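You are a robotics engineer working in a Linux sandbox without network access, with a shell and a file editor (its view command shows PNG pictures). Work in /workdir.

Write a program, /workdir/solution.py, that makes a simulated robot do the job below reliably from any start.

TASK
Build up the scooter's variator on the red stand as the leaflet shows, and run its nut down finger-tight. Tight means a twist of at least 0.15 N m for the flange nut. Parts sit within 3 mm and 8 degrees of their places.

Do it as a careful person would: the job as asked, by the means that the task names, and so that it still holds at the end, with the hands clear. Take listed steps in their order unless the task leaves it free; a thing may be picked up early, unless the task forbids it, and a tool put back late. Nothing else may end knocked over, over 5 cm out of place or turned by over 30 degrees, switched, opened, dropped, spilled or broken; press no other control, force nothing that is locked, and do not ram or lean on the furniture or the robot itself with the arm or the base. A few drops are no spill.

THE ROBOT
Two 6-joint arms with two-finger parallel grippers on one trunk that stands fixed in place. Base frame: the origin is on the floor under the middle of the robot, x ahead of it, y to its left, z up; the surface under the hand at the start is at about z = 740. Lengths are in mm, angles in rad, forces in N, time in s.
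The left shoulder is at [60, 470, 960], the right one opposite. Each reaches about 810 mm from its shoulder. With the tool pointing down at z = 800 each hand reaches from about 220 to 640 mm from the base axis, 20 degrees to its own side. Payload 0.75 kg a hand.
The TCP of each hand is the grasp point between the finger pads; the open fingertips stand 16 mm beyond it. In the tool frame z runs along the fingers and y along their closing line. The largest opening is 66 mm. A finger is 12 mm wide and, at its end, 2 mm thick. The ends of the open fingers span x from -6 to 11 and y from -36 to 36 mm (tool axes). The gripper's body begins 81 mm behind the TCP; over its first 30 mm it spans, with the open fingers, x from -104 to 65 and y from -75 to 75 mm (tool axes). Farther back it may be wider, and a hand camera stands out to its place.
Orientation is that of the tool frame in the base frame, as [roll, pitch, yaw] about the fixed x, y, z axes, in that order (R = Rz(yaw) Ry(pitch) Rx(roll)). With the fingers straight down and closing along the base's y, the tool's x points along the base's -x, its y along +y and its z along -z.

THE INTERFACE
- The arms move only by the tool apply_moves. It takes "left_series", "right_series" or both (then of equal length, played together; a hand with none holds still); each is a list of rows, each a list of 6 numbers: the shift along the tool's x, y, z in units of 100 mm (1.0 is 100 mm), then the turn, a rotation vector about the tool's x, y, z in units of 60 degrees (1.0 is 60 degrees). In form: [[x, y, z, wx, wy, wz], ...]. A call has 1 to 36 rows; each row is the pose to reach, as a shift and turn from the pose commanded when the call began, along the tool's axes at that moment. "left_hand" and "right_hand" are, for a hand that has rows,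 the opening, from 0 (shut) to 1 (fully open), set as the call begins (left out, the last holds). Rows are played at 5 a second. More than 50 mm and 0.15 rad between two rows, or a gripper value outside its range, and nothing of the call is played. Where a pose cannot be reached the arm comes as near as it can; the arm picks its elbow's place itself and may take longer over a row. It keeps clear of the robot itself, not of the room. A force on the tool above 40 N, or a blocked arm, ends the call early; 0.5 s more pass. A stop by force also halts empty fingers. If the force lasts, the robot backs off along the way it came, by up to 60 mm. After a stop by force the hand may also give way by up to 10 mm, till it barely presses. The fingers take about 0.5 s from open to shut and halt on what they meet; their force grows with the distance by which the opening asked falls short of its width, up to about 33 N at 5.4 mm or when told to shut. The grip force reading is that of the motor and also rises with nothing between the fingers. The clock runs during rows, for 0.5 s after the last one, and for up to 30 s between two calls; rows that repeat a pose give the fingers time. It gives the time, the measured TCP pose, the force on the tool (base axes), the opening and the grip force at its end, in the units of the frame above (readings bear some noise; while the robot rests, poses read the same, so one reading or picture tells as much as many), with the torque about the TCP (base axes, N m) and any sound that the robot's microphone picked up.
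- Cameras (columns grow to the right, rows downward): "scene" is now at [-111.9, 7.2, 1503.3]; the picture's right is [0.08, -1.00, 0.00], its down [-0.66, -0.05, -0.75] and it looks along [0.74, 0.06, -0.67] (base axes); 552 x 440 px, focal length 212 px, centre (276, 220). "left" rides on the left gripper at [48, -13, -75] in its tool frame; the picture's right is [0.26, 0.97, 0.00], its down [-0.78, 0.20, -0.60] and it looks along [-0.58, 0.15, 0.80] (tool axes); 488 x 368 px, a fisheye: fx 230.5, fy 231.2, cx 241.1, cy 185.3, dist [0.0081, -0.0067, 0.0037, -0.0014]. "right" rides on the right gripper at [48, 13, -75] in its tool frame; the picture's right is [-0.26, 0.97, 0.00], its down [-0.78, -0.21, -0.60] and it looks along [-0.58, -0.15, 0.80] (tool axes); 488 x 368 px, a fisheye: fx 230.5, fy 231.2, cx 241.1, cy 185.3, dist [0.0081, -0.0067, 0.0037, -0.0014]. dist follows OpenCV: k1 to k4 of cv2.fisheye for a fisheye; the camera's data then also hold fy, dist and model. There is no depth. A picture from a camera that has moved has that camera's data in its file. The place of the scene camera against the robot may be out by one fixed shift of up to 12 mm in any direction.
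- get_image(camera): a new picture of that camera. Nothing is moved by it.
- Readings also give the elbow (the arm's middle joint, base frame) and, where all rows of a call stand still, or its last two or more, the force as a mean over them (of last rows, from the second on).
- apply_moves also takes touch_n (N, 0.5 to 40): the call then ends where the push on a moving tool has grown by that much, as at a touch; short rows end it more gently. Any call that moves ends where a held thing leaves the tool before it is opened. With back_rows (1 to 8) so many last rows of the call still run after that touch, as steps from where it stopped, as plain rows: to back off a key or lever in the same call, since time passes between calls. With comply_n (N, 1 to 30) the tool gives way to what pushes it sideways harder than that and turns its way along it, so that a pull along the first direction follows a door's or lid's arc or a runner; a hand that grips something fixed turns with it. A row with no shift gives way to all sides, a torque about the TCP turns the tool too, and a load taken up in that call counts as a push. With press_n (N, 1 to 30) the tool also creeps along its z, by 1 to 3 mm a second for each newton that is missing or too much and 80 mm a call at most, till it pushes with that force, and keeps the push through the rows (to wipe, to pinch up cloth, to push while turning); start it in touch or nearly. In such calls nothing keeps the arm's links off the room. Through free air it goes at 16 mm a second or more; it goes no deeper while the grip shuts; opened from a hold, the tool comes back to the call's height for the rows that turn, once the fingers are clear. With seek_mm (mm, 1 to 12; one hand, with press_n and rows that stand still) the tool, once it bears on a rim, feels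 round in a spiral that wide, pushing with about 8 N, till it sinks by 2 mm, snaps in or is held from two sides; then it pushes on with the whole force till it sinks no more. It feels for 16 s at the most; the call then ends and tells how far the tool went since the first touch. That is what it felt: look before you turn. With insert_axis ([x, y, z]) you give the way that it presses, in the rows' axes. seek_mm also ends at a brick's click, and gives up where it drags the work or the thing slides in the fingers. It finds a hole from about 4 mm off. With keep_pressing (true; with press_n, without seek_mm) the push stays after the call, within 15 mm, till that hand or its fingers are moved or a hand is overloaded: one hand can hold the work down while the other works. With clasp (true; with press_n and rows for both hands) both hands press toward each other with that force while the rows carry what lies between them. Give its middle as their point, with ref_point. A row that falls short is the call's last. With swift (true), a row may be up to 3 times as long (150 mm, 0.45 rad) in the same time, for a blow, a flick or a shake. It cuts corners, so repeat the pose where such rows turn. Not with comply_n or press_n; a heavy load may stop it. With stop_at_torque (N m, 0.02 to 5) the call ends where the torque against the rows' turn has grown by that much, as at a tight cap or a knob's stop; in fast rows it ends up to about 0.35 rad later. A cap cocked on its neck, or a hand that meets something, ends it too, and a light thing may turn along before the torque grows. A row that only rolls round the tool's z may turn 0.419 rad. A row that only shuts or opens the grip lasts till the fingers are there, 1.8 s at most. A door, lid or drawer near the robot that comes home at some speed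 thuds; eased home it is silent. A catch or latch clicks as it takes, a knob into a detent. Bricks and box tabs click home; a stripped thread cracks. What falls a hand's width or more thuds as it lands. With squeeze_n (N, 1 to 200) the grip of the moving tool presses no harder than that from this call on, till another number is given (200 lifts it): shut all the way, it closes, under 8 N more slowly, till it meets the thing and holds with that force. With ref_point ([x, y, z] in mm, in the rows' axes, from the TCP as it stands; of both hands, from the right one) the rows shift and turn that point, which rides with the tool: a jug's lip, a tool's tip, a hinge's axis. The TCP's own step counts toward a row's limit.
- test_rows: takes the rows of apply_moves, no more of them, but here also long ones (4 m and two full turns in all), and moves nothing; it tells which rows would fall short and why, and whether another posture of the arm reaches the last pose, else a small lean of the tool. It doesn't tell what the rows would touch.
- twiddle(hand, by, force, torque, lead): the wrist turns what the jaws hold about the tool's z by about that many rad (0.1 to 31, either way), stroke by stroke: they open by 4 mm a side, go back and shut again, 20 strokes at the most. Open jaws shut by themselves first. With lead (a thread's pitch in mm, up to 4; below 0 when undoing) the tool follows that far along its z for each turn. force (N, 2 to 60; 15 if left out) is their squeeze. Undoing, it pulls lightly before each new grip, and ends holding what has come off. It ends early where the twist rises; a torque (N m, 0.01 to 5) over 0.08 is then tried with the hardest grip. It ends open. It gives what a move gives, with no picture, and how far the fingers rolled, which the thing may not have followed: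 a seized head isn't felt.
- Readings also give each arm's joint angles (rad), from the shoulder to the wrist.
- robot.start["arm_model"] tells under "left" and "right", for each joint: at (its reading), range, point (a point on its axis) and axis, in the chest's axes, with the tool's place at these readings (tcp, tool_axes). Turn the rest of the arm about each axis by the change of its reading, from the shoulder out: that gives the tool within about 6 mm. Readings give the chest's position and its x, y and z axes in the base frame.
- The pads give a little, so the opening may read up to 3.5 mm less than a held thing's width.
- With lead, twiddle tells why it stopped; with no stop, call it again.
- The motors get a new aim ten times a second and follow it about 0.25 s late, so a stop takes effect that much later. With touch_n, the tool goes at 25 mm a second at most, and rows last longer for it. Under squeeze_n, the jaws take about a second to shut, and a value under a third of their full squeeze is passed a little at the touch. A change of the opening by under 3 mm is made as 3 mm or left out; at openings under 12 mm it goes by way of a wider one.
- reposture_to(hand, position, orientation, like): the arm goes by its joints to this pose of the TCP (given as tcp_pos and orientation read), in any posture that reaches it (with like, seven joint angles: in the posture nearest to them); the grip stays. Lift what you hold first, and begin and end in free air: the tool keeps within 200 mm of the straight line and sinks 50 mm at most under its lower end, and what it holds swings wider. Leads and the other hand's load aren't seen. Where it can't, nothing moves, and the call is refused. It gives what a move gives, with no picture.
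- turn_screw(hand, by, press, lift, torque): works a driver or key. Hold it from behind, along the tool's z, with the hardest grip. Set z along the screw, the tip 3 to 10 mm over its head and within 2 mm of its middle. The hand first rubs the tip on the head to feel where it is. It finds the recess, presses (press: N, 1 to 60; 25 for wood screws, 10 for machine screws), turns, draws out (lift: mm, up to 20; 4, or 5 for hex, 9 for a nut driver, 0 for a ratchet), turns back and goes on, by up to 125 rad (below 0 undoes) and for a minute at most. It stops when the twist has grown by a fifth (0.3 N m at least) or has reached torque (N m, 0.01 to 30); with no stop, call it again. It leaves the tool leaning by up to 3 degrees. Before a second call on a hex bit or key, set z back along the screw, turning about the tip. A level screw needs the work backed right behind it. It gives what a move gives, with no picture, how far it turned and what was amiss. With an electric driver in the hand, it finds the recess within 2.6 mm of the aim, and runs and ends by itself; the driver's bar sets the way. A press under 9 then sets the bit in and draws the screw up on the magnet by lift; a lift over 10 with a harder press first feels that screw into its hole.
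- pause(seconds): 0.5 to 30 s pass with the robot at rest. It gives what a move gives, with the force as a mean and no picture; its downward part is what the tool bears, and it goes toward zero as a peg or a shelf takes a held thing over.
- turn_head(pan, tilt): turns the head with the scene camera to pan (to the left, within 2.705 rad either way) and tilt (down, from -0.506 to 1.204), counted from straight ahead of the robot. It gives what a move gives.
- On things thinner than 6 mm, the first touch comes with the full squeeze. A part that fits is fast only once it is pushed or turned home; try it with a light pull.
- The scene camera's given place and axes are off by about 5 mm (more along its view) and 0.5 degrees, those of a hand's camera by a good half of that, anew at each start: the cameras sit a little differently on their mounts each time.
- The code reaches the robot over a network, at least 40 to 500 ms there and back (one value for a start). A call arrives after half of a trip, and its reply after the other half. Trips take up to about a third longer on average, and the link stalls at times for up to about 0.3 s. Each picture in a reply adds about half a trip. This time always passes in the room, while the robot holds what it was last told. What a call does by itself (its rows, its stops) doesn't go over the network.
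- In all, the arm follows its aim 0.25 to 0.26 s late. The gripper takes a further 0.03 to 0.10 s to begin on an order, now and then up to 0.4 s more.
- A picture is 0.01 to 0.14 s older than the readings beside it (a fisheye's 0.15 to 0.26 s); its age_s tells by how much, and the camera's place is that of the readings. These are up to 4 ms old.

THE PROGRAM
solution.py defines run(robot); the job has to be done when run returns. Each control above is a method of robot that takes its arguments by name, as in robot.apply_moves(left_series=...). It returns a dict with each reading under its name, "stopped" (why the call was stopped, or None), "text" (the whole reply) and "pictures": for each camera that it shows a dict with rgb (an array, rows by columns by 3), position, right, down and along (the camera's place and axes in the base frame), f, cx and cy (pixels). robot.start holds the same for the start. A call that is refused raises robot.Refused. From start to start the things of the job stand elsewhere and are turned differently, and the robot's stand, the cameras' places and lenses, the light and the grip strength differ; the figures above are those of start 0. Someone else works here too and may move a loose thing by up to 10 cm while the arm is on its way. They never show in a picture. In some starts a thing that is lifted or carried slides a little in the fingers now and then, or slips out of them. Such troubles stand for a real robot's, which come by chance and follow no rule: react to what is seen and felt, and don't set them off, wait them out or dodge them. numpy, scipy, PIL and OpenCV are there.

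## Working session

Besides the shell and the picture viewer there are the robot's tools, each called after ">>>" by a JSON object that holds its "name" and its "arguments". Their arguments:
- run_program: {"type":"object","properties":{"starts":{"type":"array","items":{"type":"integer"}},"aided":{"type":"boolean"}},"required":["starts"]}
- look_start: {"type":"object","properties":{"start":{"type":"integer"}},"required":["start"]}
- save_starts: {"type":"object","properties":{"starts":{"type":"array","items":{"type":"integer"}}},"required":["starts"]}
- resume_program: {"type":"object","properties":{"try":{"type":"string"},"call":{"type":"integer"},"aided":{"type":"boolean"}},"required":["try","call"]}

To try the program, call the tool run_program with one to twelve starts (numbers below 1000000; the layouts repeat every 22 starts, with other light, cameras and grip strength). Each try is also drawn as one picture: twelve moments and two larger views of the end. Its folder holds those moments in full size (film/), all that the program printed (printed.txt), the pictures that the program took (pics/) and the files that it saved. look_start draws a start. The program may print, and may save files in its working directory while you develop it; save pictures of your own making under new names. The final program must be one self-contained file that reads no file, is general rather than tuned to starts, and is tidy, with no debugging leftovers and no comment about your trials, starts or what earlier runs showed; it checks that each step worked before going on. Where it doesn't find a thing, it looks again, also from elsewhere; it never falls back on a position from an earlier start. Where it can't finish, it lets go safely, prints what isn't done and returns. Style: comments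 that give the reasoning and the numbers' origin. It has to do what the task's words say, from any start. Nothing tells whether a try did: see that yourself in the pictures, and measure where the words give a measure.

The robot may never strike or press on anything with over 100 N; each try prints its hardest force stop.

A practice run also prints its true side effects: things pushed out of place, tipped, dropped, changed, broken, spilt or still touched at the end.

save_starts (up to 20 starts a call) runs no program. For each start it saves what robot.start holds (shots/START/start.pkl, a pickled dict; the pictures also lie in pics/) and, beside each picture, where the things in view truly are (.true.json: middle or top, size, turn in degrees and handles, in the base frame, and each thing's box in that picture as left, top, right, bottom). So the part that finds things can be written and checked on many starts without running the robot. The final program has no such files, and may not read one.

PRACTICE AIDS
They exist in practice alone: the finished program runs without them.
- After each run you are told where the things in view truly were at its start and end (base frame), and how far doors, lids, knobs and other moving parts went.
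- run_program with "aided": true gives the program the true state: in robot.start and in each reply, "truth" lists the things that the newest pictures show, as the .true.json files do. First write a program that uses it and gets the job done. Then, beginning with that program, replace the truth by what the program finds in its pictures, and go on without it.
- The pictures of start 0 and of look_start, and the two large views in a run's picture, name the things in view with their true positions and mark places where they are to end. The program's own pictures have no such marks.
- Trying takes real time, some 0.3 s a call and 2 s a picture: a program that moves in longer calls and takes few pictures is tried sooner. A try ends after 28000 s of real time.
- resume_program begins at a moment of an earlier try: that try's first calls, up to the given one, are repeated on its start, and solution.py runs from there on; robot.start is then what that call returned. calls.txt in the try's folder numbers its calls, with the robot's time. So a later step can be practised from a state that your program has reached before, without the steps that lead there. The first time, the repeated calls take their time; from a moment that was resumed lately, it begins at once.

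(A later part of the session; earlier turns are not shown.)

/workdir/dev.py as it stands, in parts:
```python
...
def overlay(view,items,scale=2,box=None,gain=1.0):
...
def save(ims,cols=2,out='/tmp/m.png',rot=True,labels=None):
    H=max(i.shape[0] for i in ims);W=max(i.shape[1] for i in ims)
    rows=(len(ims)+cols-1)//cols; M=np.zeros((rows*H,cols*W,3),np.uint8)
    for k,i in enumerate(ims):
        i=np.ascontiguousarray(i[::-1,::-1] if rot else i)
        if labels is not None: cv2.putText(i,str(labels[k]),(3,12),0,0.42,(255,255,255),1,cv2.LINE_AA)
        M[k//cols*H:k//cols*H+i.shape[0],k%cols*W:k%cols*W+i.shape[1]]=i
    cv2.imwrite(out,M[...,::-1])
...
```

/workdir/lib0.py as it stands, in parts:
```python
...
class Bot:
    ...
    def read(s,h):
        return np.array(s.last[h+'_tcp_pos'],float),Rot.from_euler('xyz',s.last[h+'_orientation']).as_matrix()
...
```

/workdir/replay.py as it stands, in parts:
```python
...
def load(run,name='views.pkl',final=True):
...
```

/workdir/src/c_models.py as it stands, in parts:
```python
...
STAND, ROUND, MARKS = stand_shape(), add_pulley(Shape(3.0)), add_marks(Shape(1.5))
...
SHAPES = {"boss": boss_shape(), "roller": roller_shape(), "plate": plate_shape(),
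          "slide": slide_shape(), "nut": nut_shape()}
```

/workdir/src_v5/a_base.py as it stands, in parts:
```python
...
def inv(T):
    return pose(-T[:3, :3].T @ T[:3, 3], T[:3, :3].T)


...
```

View /workdir/runs/031_start151/film.png

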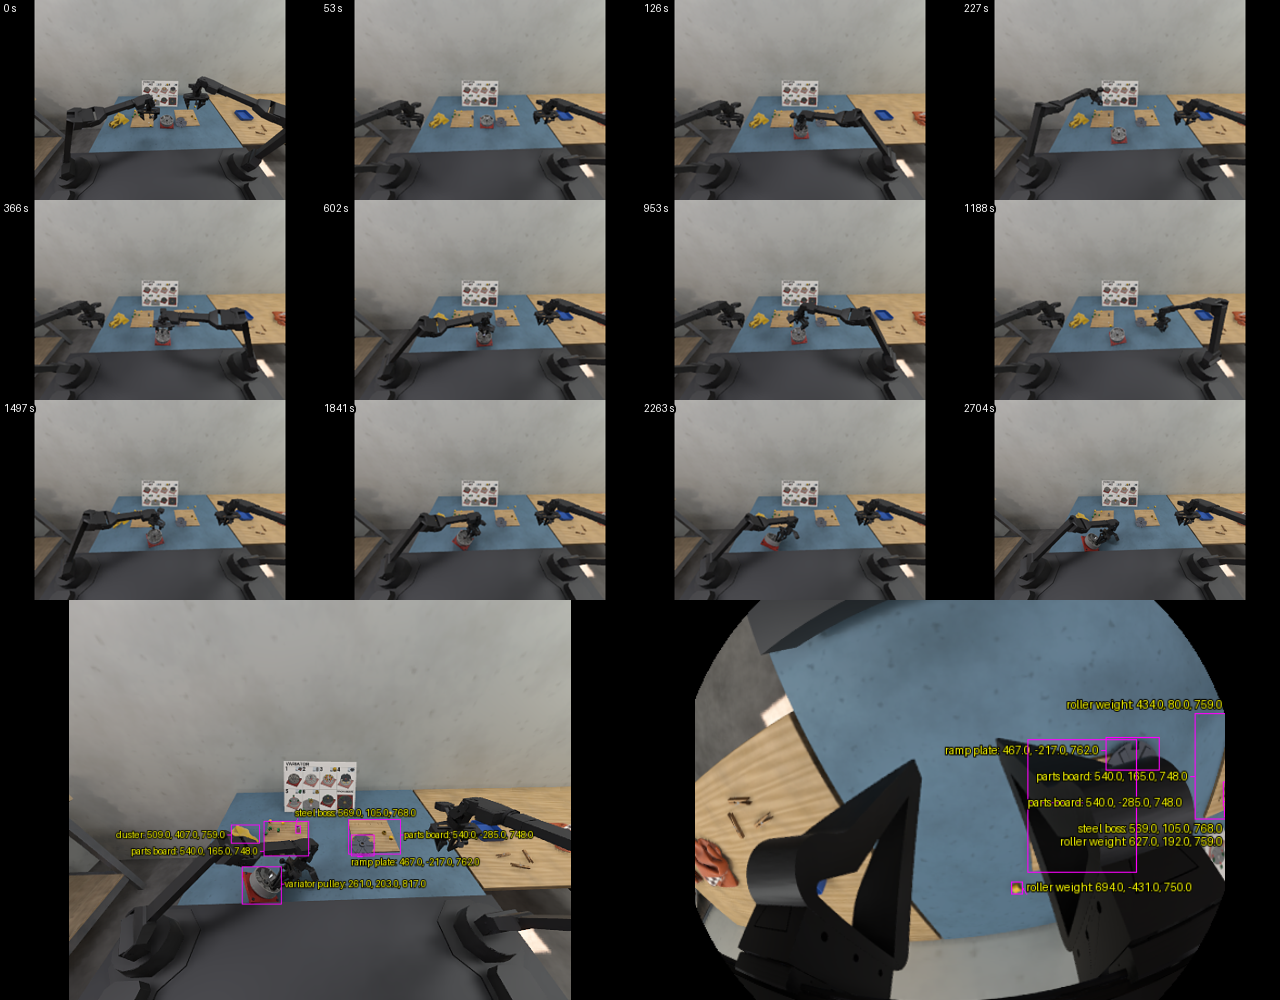

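```bash
cd /workdir && python3 brief.py 031_start142 | cut -c1-160 | head -90
```

```text
===== 031_start142 602
31 goal [335.  18.] [335.  18.] blocking []
32 drag right [335.  18.] lean 25
36 goal [335.  18.] [335.  18.] blocking []
37 drag right [335.  18.] lean 25
41 goal [335.  18.] [335.  18.] blocking []
42 drag right [335.  18.] lean 25
46 goal [335.  18.] [335.  18.] blocking []
47 drag right [335.  18.] lean 25
51 goal [335.  18.] [335.  18.] blocking []
52 drag right [335.  18.] lean 25
56 goal [335.  18.] [335.  18.] blocking []
57 drag right [335.  18.] lean 25
61 goal [335.  18.] [335.  18.] blocking []
62 drag right [335.  18.] lean 25
66 goal [335.  18.] [335.  18.] blocking []
67 drag right [335.  18.] lean 25
71 the stand could not be brought within reach
75 goal [335.  18.] [335.  18.] blocking []
76 drag right [335.  18.] lean 25
80 goal [335.  18.] [335.  18.] blocking []
81 drag right [335.  18.] lean 25
85 goal [335.  18.] [335.  18.] blocking []
86 drag right [335.  18.] lean 25
90 goal [335.  18.] [335.  18.] blocking []
91 drag right [335.  18.] lean 25
142 pre-grasp 82 0.75 (2.4 -3.6 0.0 | -0.0 -1.3 -1.8)
153 feel (0, 1.6) over (0.8 1.4 12.6 | 0.5 -0.2 -0.2) then (0.3 2.0 9.0 | 0.7 -0.2 -0.2) top 7.0 [3.0, 7.0, 17.1]
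156 feel (0, -1.6) over (-0.2 -0.8 10.5 | 0.0 0.2 -0.4) then (-0.2 1.6 9.2 | 0.6 -0.4 0.4) top 7.0 [-1.0, -1.3, 13.6]
157 the roller does not go in
177 feel (0, 1.6) over (-0.6 -0.6 11.9 | -0.2 0.1 -0.1) then (-0.4 -0.3 11.7 | 0.1 -0.1 -0.1) top 7.0 [-2.5, -2.6, 24.2]
180 feel (0, -1.6) over (0.4 1.2 12.7 | 0.2 -0.2 0.1) then (0.8 2.1 12.8 | 0.5 -0.3 -0.1) top 7.0 [1.6, 1.5, 24.1]
181 the roller does not go in
201 feel (0, 1.6) over (-0.5 -0.0 11.4 | 0.0 0.3 0.2) then (0.2 2.5 11.2 | 0.5 -0.3 0.3) top 7.0 [-2.3, -3.1, 13.2]
204 feel (0, -1.6) over (0.2 -0.1 11.5 | 0.0 -0.4 0.2) then (0.9 2.7 10.4 | 0.9 -0.6 -0.1) top 7.0 [-2.8, -4.5, 12.6]
205 the roller does not go in
229 forgetting nut [ 436.  -325.8  754.7] in view 164
239 pre-grasp 169 0.61 (-0.0 4.5 -0.7 | 0.1 -0.1 -0.8)
250 feel (0, 1.6) over (0.4 -0.4 12.2 | -0.1 0.1 -0.1) then (0.6 1.0 7.0 | 0.2 -0.2 -0.1) top 7.0 [2.9, 1.7, 11.1]
253 feel (0, -1.6) over (0.3 -0.3 11.2 | -0.2 0.0 -0.1) then (0.8 0.7 7.7 | 0.2 -0.3 -0.1) top 7.0 [2.7, 5.7, 12.5]
254 the roller does not go in
267 stand in 196 right 0.91 483 (-0.8 6.3 1.3 | 0.1 -0.2 0.1)
274 feel (0, 1.6) over (0.5 -0.2 10.8 | -0.0 -0.1 0.4) then (0.8 1.6 6.6 | 0.5 -0.3 -0.0) top 7.0 [3.0, 4.0, 11.1]
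277 feel (0, -1.6) over (-0.1 0.3 11.3 | 0.3 0.1 -0.0) then (0.2 0.7 7.3 | 0.4 -0.2 0.0) top 7.0 [-9.4, -12.2, 7.1]
278 the roller does not go in
298 seat roller 0.33 0.38 177 [29.4 -16.7 40.6 | z 0.50 0.87 -0.01 yaw 149.9] (-0.1 -0.4 0.2 | 0.9 -0.1 -0.0)
299 stand in 225 right 0.84 434 (0.1 4.6 0.3 | -0.0 -0.2 -0.0)
300 stand in 226 right 0.88 726 (4.4 -3.4 1.5 | 0.2 -0.1 -0.1)
301 seat roller 0.28 0.37 351 [29.7 -16.3 40.9 | z 0.52 0.85 0.10 yaw 148.7] (-0.2 -0.1 0.7 | -5.8 -1.3 -0.0)
302 a roller does not sit well
310 hold 231 w 18.2 0.83 0.91 54 (4.3 -4.6 -3.7 | 2.7 7.3 1.3)
327 feel (0, 1.6) over (0.4 -0.1 10.6 | 0.2 -0.2 -0.0) then (0.6 0.5 6.2 | 0.2 -0.1 -0.3) top 7.0 [-6.7, -9.2, 7.9]
330 feel (0, -1.6) over (0.1 -0.1 10.4 | -0.2 -0.0 -0.1) then (0.4 0.4 7.6 | 0.1 0.0 -0.1) top 7.0 [-4.2, -5.8, 9.4]
331 the roller does not go in
351 feel (0, 1.6) over (-0.2 -0.1 11.7 | -0.0 0.0 -0.0) then (0.2 0.3 6.4 | 0.2 -0.3 0.1) top 7.0 [-7.6, -12.1, 8.0]
354 feel (0, -1.6) over (-0.3 -0.2 10.0 | 0.1 -0.1 -0.1) then (1.0 1.4 8.1 | 0.3 -0.3 -0.1) top 7.0 [-1.5, -3.9, 10.4]
355 the roller does not go in
368 stand in 286 right 0.89 481 (-0.7 5.9 1.2 | 0.1 -0.1 0.1)
375 feel (0, 1.6) over (0.2 -0.1 11.7 | -0.1 -0.1 0.2) then (1.3 0.8 6.5 | 0.2 -0.2 0.2) top 7.0 [1.9, 4.0, 12.6]
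378 feel (0, -1.6) over (0.4 0.3 11.3 | 0.3 0.1 -0.2) then (0.3 1.0 6.4 | 0.4 -0.3 -0.2) top 7.0 [-7.8, -14.6, 6.5]
379 the roller does not go in
399 feel (0, 1.6) over (-0.0 -0.2 11.6 | -0.1 0.0 -0.2) then (0.6 0.6 7.0 | 0.1 -0.3 -0.1) top 7.0 [-0.4, -1.0, 9.9]
402 feel (0, -1.6) over (-0.2 0.2 11.3 | 0.1 0.3 0.3) then (0.1 0.6 8.9 | 0.2 -0.1 -0.1) top 7.0 [-7.0, -9.5, 11.0]
403 the roller does not go in
423 feel (0, 1.6) over (-0.8 -1.3 8.7 | -0.3 0.1 0.1) then (-0.3 -0.8 6.9 | -0.3 0.1 0.1) top 7.0 [-9.8, -15.1, 7.2]
426 feel (0, -1.6) over (-0.1 -0.0 10.6 | -0.1 0.1 0.1) then (-0.1 0.6 7.0 | -0.1 0.1 0.1) top 7.0 [-1.8, -4.0, 9.9]
427 the roller does not go in
440 stand in 361 right 0.89 475 (-1.7 4.6 -0.7 | -0.1 0.1 0.2)
447 feel (0, 1.6) over (0.5 0.5 9.9 | 0.1 -0.0 0.1) then (1.7 1.8 5.7 | 0.5 -0.3 0.0) top 7.0 [3.3, 3.0, 10.8]
450 feel (0, -1.6) over (-0.3 -0.3 10.6 | -0.0 0.1 -0.3) then (0.6 1.1 6.4 | 0.3 -0.1 -0.0) top 7.0 [-3.2, -5.1, 9.8]
451 the roller does not go in
471 feel (0, 1.6) over (-0.7 -0.1 11.8 | 0.0 -0.1 0.2) then (0.8 1.5 7.5 | -0.0 0.0 -0.1) top 7.0 [-4.7, -6.7, 9.8]
474 feel (0, -1.6) over (0.7 0.1 10.0 | 0.0 -0.1 0.0) then (0.9 0.7 7.5 | 0.2 -0.3 0.1) top 7.0 [-8.2, -15.3, 7.5]
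475 the roller does not go in
495 feel (0, 1.6) over (0.1 0.5 10.6 | -0.1 -0.3 -0.0) then (1.3 1.2 6.2 | 0.4 -0.3 -0.1) top 7.0 [0.9, 1.7, 9.4]
498 feel (0, -1.6) over (0.5 1.2 12.7 | 0.2 -0.2 0.1) then (0.3 1.3 5.8 | 0.2 -0.2 0.1) top 7.0 [2.4, 3.8, 10.1]
499 the roller does not go in
519 feel (0, 1.6) over (-0.1 0.4 10.6 | -0.1 0.1 -0.0) then (0.9 1.1 7.0 | 0.4 -0.2 0.0) top 7.0 [3.8, 6.7, 12.0]
522 feel (0, -1.6) over (0.3 -0.5 10.8 | 0.2 0.1 -0.0) then (1.4 1.3 7.2 | 0.4 -0.3 -0.2) top 7.0 [-2.4, -2.6, 7.8]
523 the roller does not go in
543 feel (0, 1.6) over (0.2 -0.8 10.8 | 0.0 -0.0 0.1) then (-0.1 -0.8 6.3 | -0.2 0.1 0.1) top 7.0 [-9.2, -14.6, 7.5]
546 feel (0, -1.6) over (-0.8 -0.4 11.4 | -0.2 0.2 -0.2) then (-0.6 -0.1 6.8 | -0.1 0.3 0.4) top 7.0 [-0.3, 1.4, 11.9]
547 the roller does not go in
560 stand in 486 right 0.87 480 (-0.8 5.9 0.7 | 0.1 -0.1 0.1)
567 feel (0, 1.6) over (0.6 -0.5 10.1 | -0.1 0.3 -0.2) then (1.0 0.4 6.9 | 0.1 -0.1 -0.0) top 7.0 [-4.9, -7.7, 9.2]
570 feel (0, -1.6) over (0.4 0.0 12.2 | 0.0 -0.1 0.1) then (1.3 1.0 6.8 | 0.4 -0.3 0.1) top 7.0 [0.8, 1.2, 11.5]
571 the roller does not go in
578 Traceback (most recent call last):
579 File "solution.py", line 2513, in run
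580 fitter.assemble()
```

```bash
cd /workdir && python3 brief.py 031_start148 | cut -c1-200 | head -70
```

```text
===== 031_start148 316
29 goal [335.  18.] [335.  18.] blocking []
30 drag right [335.  18.] lean 25
45 hold 23 w 20.9 0.71 0.71 96 (2.2 0.1 -5.4 | -0.0 -3.5 0.0)
64 seat roller 0.19 0.66 172 [29.5 -17.0 40.9 | z 0.50 0.86 0.01 yaw 149.7] (-0.4 -0.1 0.0 | -0.4 -0.3 -0.0)
67 seat roller 0.28 0.73 348 [29.7 -16.9 41.2 | z 0.50 0.86 0.04 yaw 149.9] (-0.4 0.2 0.2 | -2.2 -0.1 -0.0)
68 a roller does not sit well
70 examine 37 [('roller', '0.36', '[318.8 51.0 782.0 | z -0.89 -0.45 0.01 yaw 4.8]'), ('roller', '0.31', '[320.5 54.6 787.1 | z -0.90 -0.43 -0.01 yaw -114.6]')]
80 seat roller 0.09 0.70 177 [0.8 35.4 42.2 | z 1.00 -0.01 -0.01 yaw 89.3] (1.9 0.7 0.8 | 0.5 -0.7 -0.0)
83 seat roller 0.12 0.68 359 [0.8 35.3 42.1 | z 1.00 -0.01 -0.01 yaw 89.4] (1.8 0.7 0.8 | 0.7 -0.6 -0.0)
84 a roller does not sit well
106 stand in 59 right 0.64 469 (-0.1 -0.2 -1.3 | -0.2 -0.0 -0.1)
109 stand in 60 right 0.64 459 (0.4 0.0 -0.6 | -0.1 0.0 -0.1)
113 feel (0, 1.6) over (2.2 2.6 18.2 | 0.9 -0.5 0.1) then (3.8 5.6 16.9 | 2.0 -1.3 0.1) top 7.0 [8.9, 13.7, 23.2]
116 feel (0, -1.6) over (-0.7 1.6 18.9 | 0.6 -0.1 0.2) then (2.5 5.6 18.5 | 1.8 -1.0 -0.0) top 7.0 [1.7, 5.5, 23.0]
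117 the roller does not go in
120 hold 64 w 13.9 0.29 0.63 58 (-1.2 -0.0 1.8 | 0.2 0.6 0.2)
124 examine 83 [('roller', '0.14', '[315.1 -8.8 787.4 | z 0.73 -0.59 0.35 yaw 118.3]'), ('roller', '0.12', '[317.1 -9.7 787.1 | z 0.34 0.65 0.68 yaw -118.9]')]
139 hold 94 w 13.9 0.29 0.51 47 (-0.1 -0.6 0.2 | -0.1 0.2 0.2)
144 seat roller 0.18 0.62 170 [30.1 17.1 41.4 | z -0.53 0.85 -0.03 yaw -147.7] (-1.0 0.2 -0.2 | 1.3 2.2 0.0)
147 seat roller 0.16 0.65 327 [30.0 17.1 41.6 | z -0.51 0.86 -0.03 yaw -149.1] (-0.9 0.3 -0.1 | 1.7 0.9 -0.1)
148 a roller does not sit well
150 examine 99 [('roller', '0.14', '[298.9 22.2 781.4 | z 0.10 -0.99 0.01 yaw 62.1]'), ('roller', '0.13', '[295.5 26.4 787.8 | z -0.14 -0.99 0.03 yaw 58.6]')]
151 examine 101 [('roller', '0.18', '[299.6 21.1 780.0 | z 0.10 -0.99 0.03 yaw 79.6]'), ('roller', '0.17', '[302.6 23.9 786.8 | z -0.04 -1.00 0.01 yaw 8.1]')]
160 the roller does not get down to the mat
167 examine 132 [('roller', '0.32', '[300.1 23.0 782.4 | z -0.06 -1.00 0.01 yaw 18.0]'), ('roller', '0.21', '[301.7 26.2 788.0 | z -0.12 -0.99 -0.02 yaw -40.9]')]
169 pre-grasp 133 0.08 (-1.0 -2.1 0.4 | 1.4 -0.1 1.1)
170 examine 137 [('roller', '0.17', '[298.5 22.8 782.3 | z -0.06 -1.00 0.01 yaw -3.4]'), ('roller', '0.12', '[296.3 26.5 787.6 | z -1.00 0.05 -0.00 yaw 91.4]')]
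171 examine 139 [('roller', '0.19', '[299.9 21.0 779.9 | z 0.07 -0.99 0.11 yaw 77.9]'), ('roller', '0.17', '[302.7 24.3 787.6 | z -0.02 -1.00 0.00 yaw 7.8]')]
173 pre-grasp 140 0.29 (0.3 -0.7 0.3 | -0.9 -0.1 -2.2)
183 examine 146 [('roller', '0.24', '[315.9 -8.4 781.3 | z 0.81 -0.59 0.00 yaw 72.6]'), ('roller', '0.16', '[318.7 -12.8 787.4 | z 0.79 -0.62 0.01 yaw 80.6]')]
184 examine 149 [('roller', '0.21', '[316.1 -8.5 781.3 | z 0.80 -0.60 0.01 yaw 82.0]'), ('roller', '0.18', '[314.7 -7.8 781.3 | z -0.38 -0.93 0.01 yaw 12.3]')]
185 examine 152 [('roller', '0.24', '[316.2 -8.5 781.1 | z 0.80 -0.60 0.02 yaw 110.3]'), ('roller', '0.16', '[319.3 -14.2 788.6 | z -0.46 -0.89 0.04 yaw 48.1]')]
187 pre-grasp 154 0.13 (-0.6 0.4 -0.1 | 0.3 0.4 5.0)
191 stand in 156 right 0.67 473 (0.7 0.1 -0.7 | -0.1 -0.1 -0.1)
195 seat roller 0.13 0.67 174 [-0.4 34.8 41.7 | z -1.00 0.03 0.07 yaw -91.8] (-1.1 0.7 0.4 | -3.8 -1.8 0.0)
198 seat roller 0.15 0.60 353 [0.2 34.9 42.0 | z -1.00 -0.00 0.02 yaw -90.0] (-1.2 1.0 -0.2 | -0.9 0.0 -0.1)
199 a roller does not sit well
201 examine 162 [('roller', '0.23', '[314.9 -9.6 781.0 | z 0.80 -0.60 0.01 yaw 92.9]'), ('roller', '0.20', '[317.4 -14.1 787.1 | z 0.89 -0.46 -0.03 yaw 2.8]')]
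202 examine 167 [('roller', '0.19', '[314.6 -9.2 780.9 | z 0.81 -0.59 -0.01 yaw 16.0]'), ('roller', '0.15', '[317.7 -14.2 787.7 | z 0.81 -0.58 -0.02 yaw -4.7]')]
203 forgetting yellow [321.7  -7.  778.9] in view 168
204 no roller is in sight
208 no roller is in sight
212 no roller is in sight
216 no roller is in sight
220 no roller is in sight
224 examine 274 [('roller', '0.21', '[314.7 -9.6 781.3 | z 0.80 -0.60 -0.01 yaw 6.7]'), ('roller', '0.19', '[317.1 -14.1 787.4 | z 0.90 -0.43 -0.05 yaw -13.8]')]
225 examine 278 [('roller', '0.22', '[315.0 -10.1 781.2 | z 0.80 -0.60 0.00 yaw 66.3]'), ('roller', '0.16', '[318.0 -13.4 786.3 | z 0.81 -0.56 0.17 yaw 145.5]')]
226 examine 281 [('roller', '0.25', '[315.0 -10.0 781.1 | z 0.80 -0.60 0.01 yaw 118.7]'), ('roller', '0.18', '[315.5 -11.1 782.4 | z -0.46 -0.89 0.02 yaw 12.8]')]
228 pre-grasp 283 0.25 (-0.7 -0.8 1.0 | 0.5 0.8 4.2)
230 the roller is not in the fingers as planned
231 examine 285 [('roller', '0.15', '[314.3 -9.5 780.8 | z 0.84 -0.55 0.02 yaw 56.8]'), ('roller', '0.12', '[315.8 -15.4 788.5 | z -0.49 -0.87 0.01 yaw 11.3]')]
233 pre-grasp 287 0.20 (0.0 -0.0 0.6 | -0.1 -0.1 -0.3)
235 the roller is not in the fingers as planned
236 no roller is in sight
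240 examine 309 [('roller', '0.14', '[313.4 -8.6 780.9 | z 0.85 -0.52 -0.06 yaw -26.4]'), ('roller', '0.12', '[315.7 -14.7 788.7 | z -0.53 -0.85 0.02 yaw 26.3]')]
241 no roller is in sight
245 no roller is in sight
249 no roller is in sight
253 examine 377 [('roller', '0.25', '[314.8 -9.8 781.2 | z 0.80 -0.60 0.00 yaw 71.4]'), ('roller', '0.18', '[316.9 -14.0 787.1 | z 0.91 -0.41 -0.03 yaw 8.7]')]
255 pre-grasp 379 0.11 (-0.9 0.1 0.3 | -0.4 -0.6 3.3)
256 examine 382 [('roller', '0.15', '[314.1 -9.4 780.5 | z 0.89 -0.46 -0.04 yaw -18.5]'), ('roller', '0.13', '[314.7 -12.2 787.7 | z 0.82 -0.58 0.01 yaw 138.0]')]
257 no roller is in sight
261 examine 405 [('roller', '0.20', '[314.4 -9.5 781.1 | z 0.81 -0.58 -0.01 yaw 24.1]'), ('roller', '0.19', '[317.2 -14.4 787.7 | z 0.88 -0.47 -0.05 yaw -16.1]')]
262 examine 409 [('roller', '0.26', '[315.0 -9.9 781.4 | z 0.79 -0.61 0.01 yaw 105.3]'), ('roller', '0.19', '[317.6 -14.7 787.8 | z 0.89 -0.45 -0.03 yaw -1.6]')]
264 pre-grasp 411 0.11 (-1.0 0.2 0.3 | 0.6 0.9 4.2)
265 no roller is in sight
269 no roller is in sight
273 no roller is in sight
277 no roller is in sight
```

```bash
cd /workdir && cat replay.py dev.py && sed -n 28,60p runs/031_start142/printed.txt | cut -c1-220 && sed -n 86,158p runs/031_start142/printed.txt | cut -c1-220
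```

```text
exec(open('/workdir/dev.py').read())
class FakeArm:
    def __init__(s,hand): s.hand=hand; s.mat=None; s.side=1 if hand=='left' else -1
    at=Arm.at
def load(run,name='views.pkl',final=True):
    D=pickle.load(open(f'/workdir/runs/{run}/{name}','rb'))
    arms={h:FakeArm(h) for h in HANDS}; V=[]
    _VIEWS.clear()
    for d in D:
        a=arms[d['hand']]; a.offset=d['offset'].copy(); a.flange=d.get('flange',np.zeros(2)); a.mount=d['mount']; a.told_mount=d['told']; a.width=d['width']
        a.held=(SHAPES[d['held'][0]],d['held'][1]) if d['held'] else None
        v=HandView(d['pic'],a,d['read']); v.marks=d['marks']; v.T0=d['T']; v.truth=d.get('truth'); v.call=d.get('call'); V.append(v)
    return arms,V
def show_masks(c):
    im=(c.view.rgb*0.5).astype(np.uint8)
    for k,col in ('yellow',(255,255,0)),('green',(0,255,0)),('grey',(255,255,255)),('red',(255,0,0)): im[c.masks[k]]=col
    return im
def marks(v,scale=2,box=None,gain=1.0):
    return overlay(v,[((STAND if k=='stand' else SHAPES[k]),v.T@T) for k,T,_ in v.marks],scale,box,gain)
def gallery(V,idx=None,r=55,scale=3,cols=6,out='/tmp/m.png',plain=False,gain=1.0,skip=('stand',)):
    ims=[];lab=[]
    for v in V:
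        if idx is not None and v.index not in idx: continue
        m=[x for x in v.marks if x[0] not in skip]
        if not m: continue
        c=v.pixel((v.T@m[0][1])[:3,3])
        if plain: ims.append(overlay(v,[],scale,(c,r),gain)); lab.append(v.index)
        ims.append(marks(v,scale,(c,r),gain)); lab.append('%d %s'%(v.index,m[0][2]))
    if out: save(ims,cols=cols,labels=lab,out=out)
    return ims,lab
import glob,pickle,json,sys,time
for f in sorted(glob.glob('/workdir/src/*.py')): exec(compile(open(f).read(),f,'exec'))
exec(open('/workdir/devhook.py').read())
np.set_printoptions(suppress=True,linewidth=200,precision=2)
def camT(p):
    u,_,v=np.linalg.svd(np.c_[p['right'],p['down'],p['along']]); return pose(p['position'],u@v)
def overlay(view,items,scale=2,box=None,gain=1.0):
    im=cv2.resize(np.clip(view.rgb*gain,0,255).astype(np.uint8),None,fx=scale,fy=scale,interpolation=cv2.INTER_CUBIC)
    for k,(shape,T) in enumerate(items):
        pts,_=view.edges(shape,T)
        for uv in (view.pixel(carry(T,pts))+0.5)*scale-0.5:
            cv2.circle(im,(int(uv[0]*16),int(uv[1]*16)),10,[(255,0,255),(255,0,0),(0,0,255),(0,255,255)][k%4],-1,cv2.LINE_AA,4)
    if box is not None:
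        c,r=box; c=(np.array(c)*scale).astype(int); r=int(r*scale)
        im=cv2.copyMakeBorder(im,2*r,2*r,2*r,2*r,0); c=np.clip(c,-r,[im.shape[1]-3*r-2*r+r,im.shape[0]-3*r-2*r+r])+2*r; im=im[c[1]-r:c[1]+r,c[0]-r:c[0]+r]
    return im
def save(ims,cols=2,out='/tmp/m.png',rot=True,labels=None):
    H=max(i.shape[0] for i in ims);W=max(i.shape[1] for i in ims)
    rows=(len(ims)+cols-1)//cols; M=np.zeros((rows*H,cols*W,3),np.uint8)
    for k,i in enumerate(ims):
        i=np.ascontiguousarray(i[::-1,::-1] if rot else i)
        if labels is not None: cv2.putText(i,str(labels[k]),(3,12),0,0.42,(255,255,255),1,cv2.LINE_AA)
        M[k//cols*H:k//cols*H+i.shape[0],k%cols*W:k%cols*W+i.shape[1]]=i
    cv2.imwrite(out,M[...,::-1])
def refine(make,params,obs,free,spans=(4,3,2,2,1.5),prior=None,psig=2.0):
    """obs: list of [views, T]; params dict -> jointly refined with the poses. make(params, spacing-frozen)"""
    names=list(free); p0=dict(params)
    prior=spread(20,10) if prior is None else prior
    T0=[o[1].copy() for o in obs]
    for span in spans:
        sh=make(params); alt=[]
        for n in names:
            for eps in (0.01,-0.01):
                q=dict(params); q[n]+=eps; s2=make(q)
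                if len(s2.points)==len(sh.points): break
            alt.append((s2,eps))
        N=len(names)+6*len(obs); Js=[];rs=[];ws=[]
        for k,(views,T) in enumerate(obs):
          for v in views:
            eye=carry(inv(T),v.eye); allp,allt=sh.edges(eye); pts,tan=v.edges(sh,T)
            if len(pts)==0: continue
            idx=np.argmin(np.linalg.norm(allp[None]-pts[:,None],axis=2)+np.linalg.norm(allt[None]-tan[:,None],axis=2),1)
            w=carry(T,pts); uv,nr=v.across(w,tan@T[:3,:3].T); off,cl=v.find_edges(uv,nr,span)
            push=np.stack([((v.pixel(w+0.1*e)-uv)*nr).sum(1)/0.1 for e in np.eye(3)],1)
            J=np.zeros((len(pts),N)); J[:,len(names)+6*k:len(names)+6*k+6]=np.c_[push,np.cross(w-T[:3,3],push)]
            for j,(s2,eps) in enumerate(alt):
                e2=s2.edges(eye)[0]
                if len(e2)==len(allp): J[:,j]=(((e2[idx]-pts)/eps@T[:3,:3].T)*push).sum(1)
            Js.append(J);rs.append(off);ws.append(cl)
        J,r,cl=map(np.concatenate,(Js,rs,ws)); P=np.zeros((N,N)); g=np.zeros(N)
        for j,n in enumerate(names): P[j,j]=psig**-2; g[j]=p0[n]-params[n]
        for k,o in enumerate(obs): s=slice(len(names)+6*k,len(names)+6*k+6); P[s,s]=prior[k] if isinstance(prior,list) else prior; g[s]=gap(T0[k],o[1])
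        d=np.zeros(N)
        for _ in range(5):
            w=cl/(1+((r-J@d)/(0.2*span+0.1))**2)**2/0.49; H=J.T@(J*w[:,None])+P; d=np.linalg.solve(H,J.T@(w*r)+P@g)
        params=dict(params)
        for j,n in enumerate(names): params[n]+=d[j]
        for k,o in enumerate(obs): o[1]=nudge(o[1],d[len(names)+6*k:len(names)+6*k+6])
    sd=np.sqrt(np.diag(np.linalg.inv(H)))
    print(', '.join('%s=%.2f(%.2f)'%(n,params[n],sd[j]) for j,n in enumerate(names)),'agree %.2f'%((cl*(abs(r-J@d)<0.8)).mean()))
    return params
   boss [474.6 218.7 767.9 | z 0.02 -0.00 1.00 yaw -1.3] 0.63 0.66 [0.54, 0.55, 0.61, 0.63, 0.63, 0.72, 0.72]
   boss [476.3 217.2 760.1 | z -0.78 -0.62 0.03 yaw 36.6] 0.35 0.29 [0.02, 0.04, 0.09, 0.11, 0.12, 0.28, 0.3]
[('plate', [461.0, -182.0, 760.0]), ('boss', [475.0, 219.0, 768.0]), ('yellow', [473.0, 108.0, 757.0]), ('yellow', [558.0, -260.0, 757.0]), ('yellow', [440.0, -328.0, 757.0]), ('yellow', [634.0, -115.0, 748.0]), ('yellow
CHECKPOINT survey call 43 cpu 19
goal [335.  18.] [335.  18.] blocking []
drag right [335.  18.] lean 25
  stand in 18 right 0.86 795 (0.8 2.7 -1.1 | 0.3 -0.0 0.1)
  stand in 19 right 0.85 821 (0.0 0.0 -0.0 | 0.0 -0.0 -0.0)
calibrated [ 0.6 -0.2 -0.1 -2.8 -0.  -2.5  0.5 -0.8 -0.8 -0.9  0.3  1.2  1.3  1.5  5.8  1. ] rms 1.45 12
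goal [335.  18.] [335.  18.] blocking []
drag right [335.  18.] lean 25
  stand in 20 right 0.86 791 (0.8 1.7 -0.7 | 0.3 -0.0 0.3)
  stand in 21 right 0.85 823 (0.0 -0.0 -0.0 | 0.0 -0.0 -0.0)
calibrated [ 0.6 -0.2 -0.1 -2.8  0.  -2.5  0.5 -0.8 -0.8 -1.   0.6  1.2  1.1  1.5  5.7  1.5] rms 1.43 14
goal [335.  18.] [335.  18.] blocking []
drag right [335.  18.] lean 25
  stand in 22 right 0.87 795 (0.2 1.5 -0.5 | 0.2 -0.0 0.3)
  stand in 23 right 0.86 816 (-0.0 0.0 -0.0 | 0.0 0.0 0.0)
calibrated [ 0.5 -0.2 -0.1 -2.8  0.  -2.5  0.5 -0.8 -0.8 -1.2  0.9  1.2  1.   1.5  5.8  1.8] rms 1.41 16
goal [335.  18.] [335.  18.] blocking []
drag right [335.  18.] lean 25
  stand in 24 right 0.85 792 (0.5 1.0 -0.7 | 0.2 -0.0 0.3)
  stand in 25 right 0.85 825 (0.0 0.0 -0.0 | 0.0 -0.0 0.0)
calibrated [ 0.5 -0.2 -0.1 -2.8  0.  -2.5  0.5 -0.8 -0.8 -1.3  1.1  1.1  0.9  1.6  5.8  2.1] rms 1.39 18
goal [335.  18.] [335.  18.] blocking []
drag right [335.  18.] lean 25
  stand in 26 right 0.87 792 (-0.0 1.1 -0.6 | 0.2 -0.0 0.2)
  stand in 27 right 0.85 813 (-0.0 -0.0 0.0 | -0.0 0.0 -0.0)
calibrated [ 0.5 -0.2 -0.1 -2.8  0.  -2.5  0.5 -0.8 -0.8 -1.4  1.2  1.1  0.9  1.6  6.   2.1] rms 1.36 20
goal [335.  18.] [335.  18.] blocking []
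drag right [335.  18.] lean 25
  stand in 28 right 0.86 793 (-0.1 1.1 -0.5 | 0.2 -0.0 0.2)
  stand in 29 right 0.86 831 (0.0 0.0 -0.0 | -0.0 -0.0 -0.0)
goal [335.  18.] [335.  18.] blocking []
drag right [335.  18.] lean 25
  stand in 55 right 0.85 793 (-0.1 0.1 -0.4 | 0.1 -0.1 0.1)
  stand in 56 right 0.86 816 (-0.0 -0.0 -0.0 | -0.0 -0.0 -0.0)
calibrated [ 0.4 -0.2 -0.1 -2.8  0.  -2.5  0.5 -0.8 -0.8 -1.6  1.5  1.1  0.8  1.7  6.4  2.2] rms 1.19 32
goal [335.  18.] [335.  18.] blocking []
drag right [335.  18.] lean 25
  stand in 57 right 0.86 792 (-0.2 0.4 -0.7 | 0.1 -0.0 0.1)
  drag behind [-5.2  6.7 -0. ] [27.2, 13.2, -1.4] (-9.7 -5.0 0.2 | -0.4 -0.8 -2.0)
  drag behind [-5.6  4.9 -0. ] [25.6, 10.2, -0.1] (-44.0 1.0 0.3 | -0.5 -1.0 -2.5)
  drag behind [-1.9 -0.7 -0. ] [23.6, 9.8, -1.4] (-82.5 10.8 0.4 | -0.4 -1.1 -2.5)
  drag behind [ 0.3 -2.8 -0. ] [21.9, 9.8, -2.1] (-119.5 17.0 0.5 | -0.4 -0.8 -2.4)
  drag behind [ 0.7 -3.1 -0. ] [20.9, 12.0, -1.3] (-148.7 20.7 0.7 | -0.3 -1.0 -2.4)
  stand in 58 right 0.89 742 (-0.0 -0.0 0.0 | -0.0 0.0 -0.0)
calibrated [ 0.4 -0.2 -0.1 -2.8  0.  -2.5  0.5 -0.8 -0.8 -1.6  1.5  1.1  0.8  1.7  6.4  2.2] rms 1.19 32
  examine 59 [('boss', '0.64', '[471.9 216.2 767.4 | z 0.10 -0.02 0.99 yaw 4.3]'), ('boss', '0.29', '[483.7 200.7 760.0 | z -0.27 -0.96 0.04 yaw 70.1]')]
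  examine 60 [('boss', '0.61', '[472.3 216.0 766.8 | z 0.10 -0.03 0.99 yaw 4.2]'), ('boss', '0.34', '[482.8 217.0 769.7 | z -0.45 -0.07 0.89 yaw -0.9]')]
plan boss cost 3 ('left', 22, 'lean 6', 34, True, '')
  pre-grasp 61 0.72 (-0.1 0.2 -0.2 | -1.6 0.0 1.7)
  at grasp (-0.1 0.9 -0.3 | -0.0 -0.2 -0.1)
  hold 62 w 20.8 0.79 0.79 86 (-0.7 0.3 -1.8 | -0.1 -5.2 -0.0)
  hold 63 w 20.8 0.74 0.74 85 (0.4 -0.2 -1.1 | 0.0 -0.2 0.0)
  stand in 63 left 0.90 625 (0.5 3.9 0.0 | 0.3 -0.0 0.2)
  feel (0, 0) over (0.1 0.3 73.7 | 0.0 0.1 0.0) then (-0.4 -0.6 62.8 | -0.1 -0.0 -0.1) top 69.4 [0.2, -3.3, 4.2]
  down (0.1 -0.3 7.4 | -0.1 -0.1 0.1) [0.5, 0.1, 3.3]
  stand in 64 left 0.90 646 (0.6 1.0 -0.2 | 0.2 0.0 -0.1)
  stand in 65 left 0.91 677 (-0.3 0.3 -0.3 | 0.4 0.1 0.2)
  seat boss 0.84 0.81 86 [0.2 0.4 32.5 | z 0.01 -0.00 1.00 yaw -15.0] (0.1 0.4 -0.5 | 0.1 0.7 0.0)
CHECKPOINT boss1 call 273 cpu 55
  examine 66 [('nut', '0.65', '[436.0 -325.8 754.7 | z -0.01 0.01 1.00 yaw 19.2]'), ('nut', '0.46', '[438.2 -324.9 748.1 | z 0.01 -0.01 1.00 yaw 20.6]')]
  examine 67 [('roller', '0.67', '[470.2 103.6 759.7 | z -0.88 -0.47 0.01 yaw 52.7]'), ('roller', '0.54', '[474.3 100.7 751.1 | z -0.90 -0.44 -0.00 yaw 129.0]')]
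  examine 68 [('roller', '0.70', '[470.6 103.5 759.6 | z 0.89 0.46 0.05 yaw -172.2]'), ('roller', '0.34', '[471.9 104.4 756.7 | z -0.44 0.76 0.47 yaw -61.4]')]
plan roller cost 14 ('left', 15, 'lean 3', 27, True, '')
  pre-grasp 69 0.71 (0.6 1.3 0.4 | 1.1 -2.1 1.2)
  at grasp (0.1 -0.9 0.4 | 0.2 -0.0 0.1)
  hold 70 w 13.8 0.77 0.80 64 (0.8 0.1 -1.7 | -0.2 -0.4 -0.1)
  hold 71 w 13.8 0.70 0.73 63 (0.3 -0.1 -0.5 | -0.1 0.6 0.1)
  stand in 71 left 0.88 491 (0.2 0.4 0.5 | 0.3 -0.1 -0.0)
  feel (0, 0) over (-0.2 0.4 10.0 | 0.3 0.2 0.1) then (-0.6 0.1 4.6 | 0.2 0.1 0.0) top 7.0 [-2.1, 2.9, 9.8]
  stand in 72 left 0.89 785 (0.5 -0.2 -0.2 | 0.1 0.1 -0.1)
  stand in 73 left 0.88 736 (0.3 0.0 -0.6 | 0.2 -0.2 0.1)
  seat roller 0.78 0.92 171 [-29.7 17.7 41.0 | z 0.51 0.86 -0.01 yaw 149.6] (0.9 -0.0 0.5 | 0.3 -0.4 0.0)
CHECKPOINT roller1 call 297 cpu 60
  examine 75 [('roller', '0.72', '[472.7 210.2 760.0 | z 0.47 -0.88 -0.03 yaw -62.5]'), ('roller', '0.41', '[473.4 209.6 759.2 | z -0.95 -0.32 0.01 yaw -8.3]')]
plan roller cost 14 ('left', 15, 'lean 2', 27, True, '')
  pre-grasp 76 0.81 (-0.3 -1.2 1.0 | 0.8 0.5 1.1)
  at grasp (-0.2 -0.2 0.1 | -0.1 -0.0 -0.0)
  hold 77 w 13.8 0.70 0.73 56 (-0.6 0.2 0.2 | -0.1 0.6 0.1)
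  hold 78 w 13.8 0.72 0.75 56 (0.3 -0.2 -0.8 | 0.1 0.1 -0.0)
  stand in 78 left 0.91 521 (0.7 0.8 0.3 | 0.2 -0.1 -0.0)
  feel (0, 0) over (-0.5 0.0 11.2 | -0.2 0.2 0.0) then (-1.2 -0.9 2.8 | -0.1 0.0 -0.0) top 7.0 [0.6, -2.0, 6.6]
  stand in 79 left 0.95 451 (-0.1 -0.3 -0.3 | 0.2 -0.0 -0.1)
  stand in 80 left 0.90 734 (-0.7 -0.2 -0.4 | 0.3 0.1 0.2)
  seat roller 0.68 0.79 152 [0.4 -34.8 41.2 | z -1.00 -0.00 -0.01 yaw -89.9] (1.1 0.2 -0.4 | 0.6 0.1 0.0)
CHECKPOINT roller2 call 319 cpu 62
  examine 81 [('roller', '0.84', '[553.8 -260.5 758.9 | z -1.00 0.01 -0.03 yaw 177.4]'), ('roller', '0.34', '[554.5 -260.5 756.7 | z -0.01 0.01 1.00 yaw 0.6]')]
plan roller cost 14 ('right', 15, 'lean 2', 27, True, '')
  pre-grasp 82 0.75 (2.4 -3.6 0.0 | -0.0 -1.3 -1.8)
  at grasp (-1.3 -2.7 -2.8 | 0.6 -0.3 -0.1)
  hold 83 w 13.8 0.72 0.77 56 (-1.1 -3.1 -1.5 | 2.7 1.8 0.7)
  hold 84 w 13.8 0.64 0.73 57 (0.3 -0.5 -0.8 | 0.2 0.2 0.1)
  stand in 84 right 0.80 518 (-3.2 -0.4 1.7 | 0.2 -0.2 -0.2)
  feel (0, 0) over (-0.6 -0.4 9.8 | -0.1 -0.2 0.0) then (-0.6 1.1 8.8 | 0.3 -0.2 0.1) top 7.0 [-7.6, -13.8, 10.8]
  hold 85 w 13.8 0.73 0.82 56 (0.4 -0.1 -0.6 | 0.6 0.6 0.1)
  stand in 85 right 0.80 478 (-0.9 -0.1 2.0 | 0.3 -0.5 -0.1)
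  feel (0, 0) over (0.2 0.3 11.7 | 0.1 0.0 -0.0) then (-0.1 0.1 8.9 | 0.2 -0.2 -0.0) top 7.0 [-3.8, -7.9, 12.9]
  hold 86 w 13.8 0.74 0.83 56 (0.1 0.0 -0.1 | 0.1 -1.7 0.1)
  stand in 86 right 0.79 477 (-0.2 -0.0 2.1 | 0.2 -0.4 -0.1)
  feel (0, 1.6) over (0.8 1.4 12.6 | 0.5 -0.2 -0.2) then (0.3 2.0 9.0 | 0.7 -0.2 -0.2) top 7.0 [3.0, 7.0, 17.1]
  hold 87 w 13.8 0.75 0.86 58 (0.1 0.1 -0.2 | 0.1 1.0 -0.1)
  stand in 87 right 0.78 487 (-0.4 -0.0 2.0 | 0.2 -0.3 -0.0)
  feel (0, -1.6) over (-0.2 -0.8 10.5 | 0.0 0.2 -0.4) then (-0.2 1.6 9.2 | 0.6 -0.4 0.4) top 7.0 [-1.0, -1.3, 13.6]
the roller does not go in
```

```bash
cd /workdir && head -24 runs/031_start142/printed.txt | cut -c1-260; for r in 031_start141 031_start143 031_start146 031_start148 031_start151; do head -2 runs/$r/printed.txt | cut -c1-200; grep -m1 -A0 calibrated runs/$r/printed.txt; done; sed -n 44,56p runs/031_start142/calls.txt | cut -c1-260
```

```text
left fingers [-1.7  0.9  1.8  0.1  0.1  0.1] [np.float32(0.99), np.float32(1.0), np.float32(1.0), np.float32(0.98), np.float32(0.99), np.float32(1.0)]
right fingers [-6.1  0.2  1.2 -0.1  0.1  0.9] [np.float32(0.82), np.float32(0.72), np.float32(0.7), np.float32(0.69), np.float32(0.73), np.float32(0.86)]
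discover [(np.float32(0.2), '[448.6 76.0 716.6 | z -0.10 -0.14 0.98 yaw 48.5]'), (np.float32(0.59), '[490.9 20.8 727.1 | z -0.03 -0.05 1.00 yaw 168.6]'), (np.float32(0.64), '[488.3 11.5 731.9 | z -0.03 -0.04 1.00 yaw 167.7]'), (np.float32(0.75), '[493.7 -1.1 7
  stand in 12 left 0.87 716 (2.1 -6.5 -1.8 | 2.9 -2.4 -5.7)
  stand in 13 left 0.84 782 (-1.5 -9.4 -5.4 | 3.2 -2.4 -6.4)
  stand in 14 left 0.86 779 (0.5 -7.4 -9.3 | 2.4 -2.5 -5.9)
  stand in 15 right 0.88 697 (0.5 -6.4 -7.6 | -0.4 -2.1 -1.2)
  stand in 16 right 0.83 797 (3.5 -6.4 -2.6 | -0.4 -2.0 -0.3)
  stand in 17 right 0.83 747 (3.7 -11.4 -1.1 | -0.4 -1.4 -0.5)
marks [ 4.  -0.5  2.2  1.2  2.  -0.6]
calibrated [ 0.6 -0.2 -0.1 -2.8 -0.  -2.5  0.5 -0.9 -0.8 -1.   0.6  1.2  1.1  1.2  6.   0.9] rms 1.19 6
  stand in 12 left 0.87 716 (0.2 0.0 -0.5 | 0.0 -0.5 0.0)
  stand in 13 left 0.84 782 (0.1 -0.1 -0.4 | 0.0 0.0 0.1)
  stand in 14 left 0.86 779 (-0.0 -0.1 0.1 | 0.0 0.0 -0.1)
  stand in 15 right 0.88 697 (-0.1 1.0 -1.9 | 0.0 -0.3 0.2)
  stand in 16 right 0.83 797 (0.6 1.0 -2.1 | 0.3 -0.1 0.1)
  stand in 17 right 0.83 747 (0.3 -0.3 -0.4 | 0.3 -0.1 -0.3)
  stand in 3 left 0.87 486 (-0.3 -0.5 -0.6 | 0.0 -0.4 0.0)
  stand in 4 left 0.86 543 (0.2 -0.4 -0.4 | 0.1 -0.2 0.1)
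  stand in 9 right 0.87 642 (-2.4 -1.5 -2.3 | 0.1 -0.3 0.1)
  stand in 10 right 0.73 518 (-3.7 -2.4 -2.0 | 0.3 0.1 0.2)
calibrated [ 0.7 -0.2 -0.1 -2.8 -0.  -2.5  0.4 -0.9 -0.8 -0.7  0.1  1.3  1.3  1.4  5.1  0.4] rms 1.49 10
leaflet 1.0 690.7840666834267 -282.10732634012123 157.96959971360295
   plate [460.7 -181.9 759.7 | z -0.15 0.01 0.99 yaw 29.3] 0.86 0.68 [0.39, 0.45, 0.5, 0.52, 0.52, 0.58]
left fingers [-0.2  3.7 -0.5  0.1  0.1  0. ] [np.float32(0.99), np.float32(1.0), np.float32(0.99), np.float32(0.97), np.float32(0.98), np.float32(1.0)]
right fingers [-2.8  1.3  1.2  0.2  0.1 -0.2] [np.float32(1.0), np.float32(0.99), np.float32(1.0), np.float32(0.99), np.float32(1.0), np.float32(0.99)]
calibrated [ 1.  -0.2 -0.1 -2.9 -0.1  3.4  0.7 -0.1 -0.8 -0.2  0.2  1.2  0.3 -1.8  0.4 -0.5] rms 0.56 6
left fingers [-3.   0.3 -2.7  0.1  0.1 -0.1] [np.float32(0.98), np.float32(1.0), np.float32(1.0), np.float32(0.98), np.float32(0.99), np.float32(1.0)]
right fingers [ 4.5  0.9  0.5  0.   0.1 -0.1] [np.float32(1.0), np.float32(0.99), np.float32(1.0), np.float32(0.98), np.float32(0.99), np.float32(0.99)]
calibrated [-1.   0.   0.1  3.2  0.2 -3.   0.3 -0.5 -0.4 -0.1  0.   1.8 -0.3 -0.8  0.7  0.4] rms 0.49 6
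left fingers [-1.8  0.9  1.5  0.2  0.1  0.1] [np.float32(0.98), np.float32(0.99), np.float32(1.0), np.float32(0.95), np.float32(0.98), np.float32(0.99)]
right fingers [ 0.6  0.6  6.8 -0.   0.2 -0.2] [np.float32(0.99), np.float32(0.99), np.float32(1.0), np.float32(0.97), np.float32(0.99), np.float32(0.98)]
calibrated [-1.5  0.3 -0.4  4.2  0.8 -0.5 -0.1  0.1  1.   0.2 -0.1 -2.6 -0.1  3.1 -0.6 -0.4] rms 0.92 6
left fingers [-0.7 -0.6 -1.8  0.1  0.4 -0.1] [np.float32(0.98), np.float32(1.0), np.float32(0.99), np.float32(0.98), np.float32(0.95), np.float32(1.0)]
right fingers [ 3.2  1.4  0.5  0.1  0.3 -0.2] [np.float32(1.0), np.float32(1.0), np.float32(1.0), np.float32(0.97), np.float32(0.96), np.float32(0.98)]
calibrated [-1.3  0.  -0.   2.9 -1.9 -2.1  0.9 -1.2 -2.  -0.1 -0.3  4.6  0.5 -2.7  0.7 -1.1] rms 0.97 6
   arrived (1.6 0.0 -7.0 | -0.1 0.0 0.1)
left fingers [-0.9 -1.3 -3.4  0.3  0.3  0.1] [np.float32(1.0), np.float32(0.99), np.float32(1.0), np.float32(0.99), np.float32(0.99), np.float32(1.0)]
calibrated [-1.2  0.4 -0.3  4.7  0.8 -0.4 -1.5  0.2  0.7  0.2 -0.4 -0.7 -1.5  0.3  0.7 -1.4] rms 1.01 6
44 120.2 s apply_moves
45 120.5 s get_image
46 123.0 s apply_moves
47 125.0 s apply_moves
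48 126.1 s apply_moves
49 127.2 s apply_moves
50 128.4 s apply_moves
51 129.8 s apply_moves
52 130.7 s reposture_to
53 132.1 s apply_moves
54 135.1 s apply_moves
55 137.8 s apply_moves
56 138.0 s get_image
```

```bash
cd /workdir && cat > t50.py <<'EOF'
exec(open('/workdir/replay.py').read())
arms,V=load('031_start142')
ims=[]
for i in (7,18,84,57):
    v=V[i]; v.T=v.T0
    ims.append(overlay(v,[(v.fingers,v.T@inv(v.arm.mount))]+[((STAND if k=='stand' else SHAPES[k]),v.T@T) for k,T,_ in v.marks],1.5,gain=1.5))
save(ims,2,labels=[7,18,84,57])
EOF
python3 t50.py
```

```text
(no output)
```

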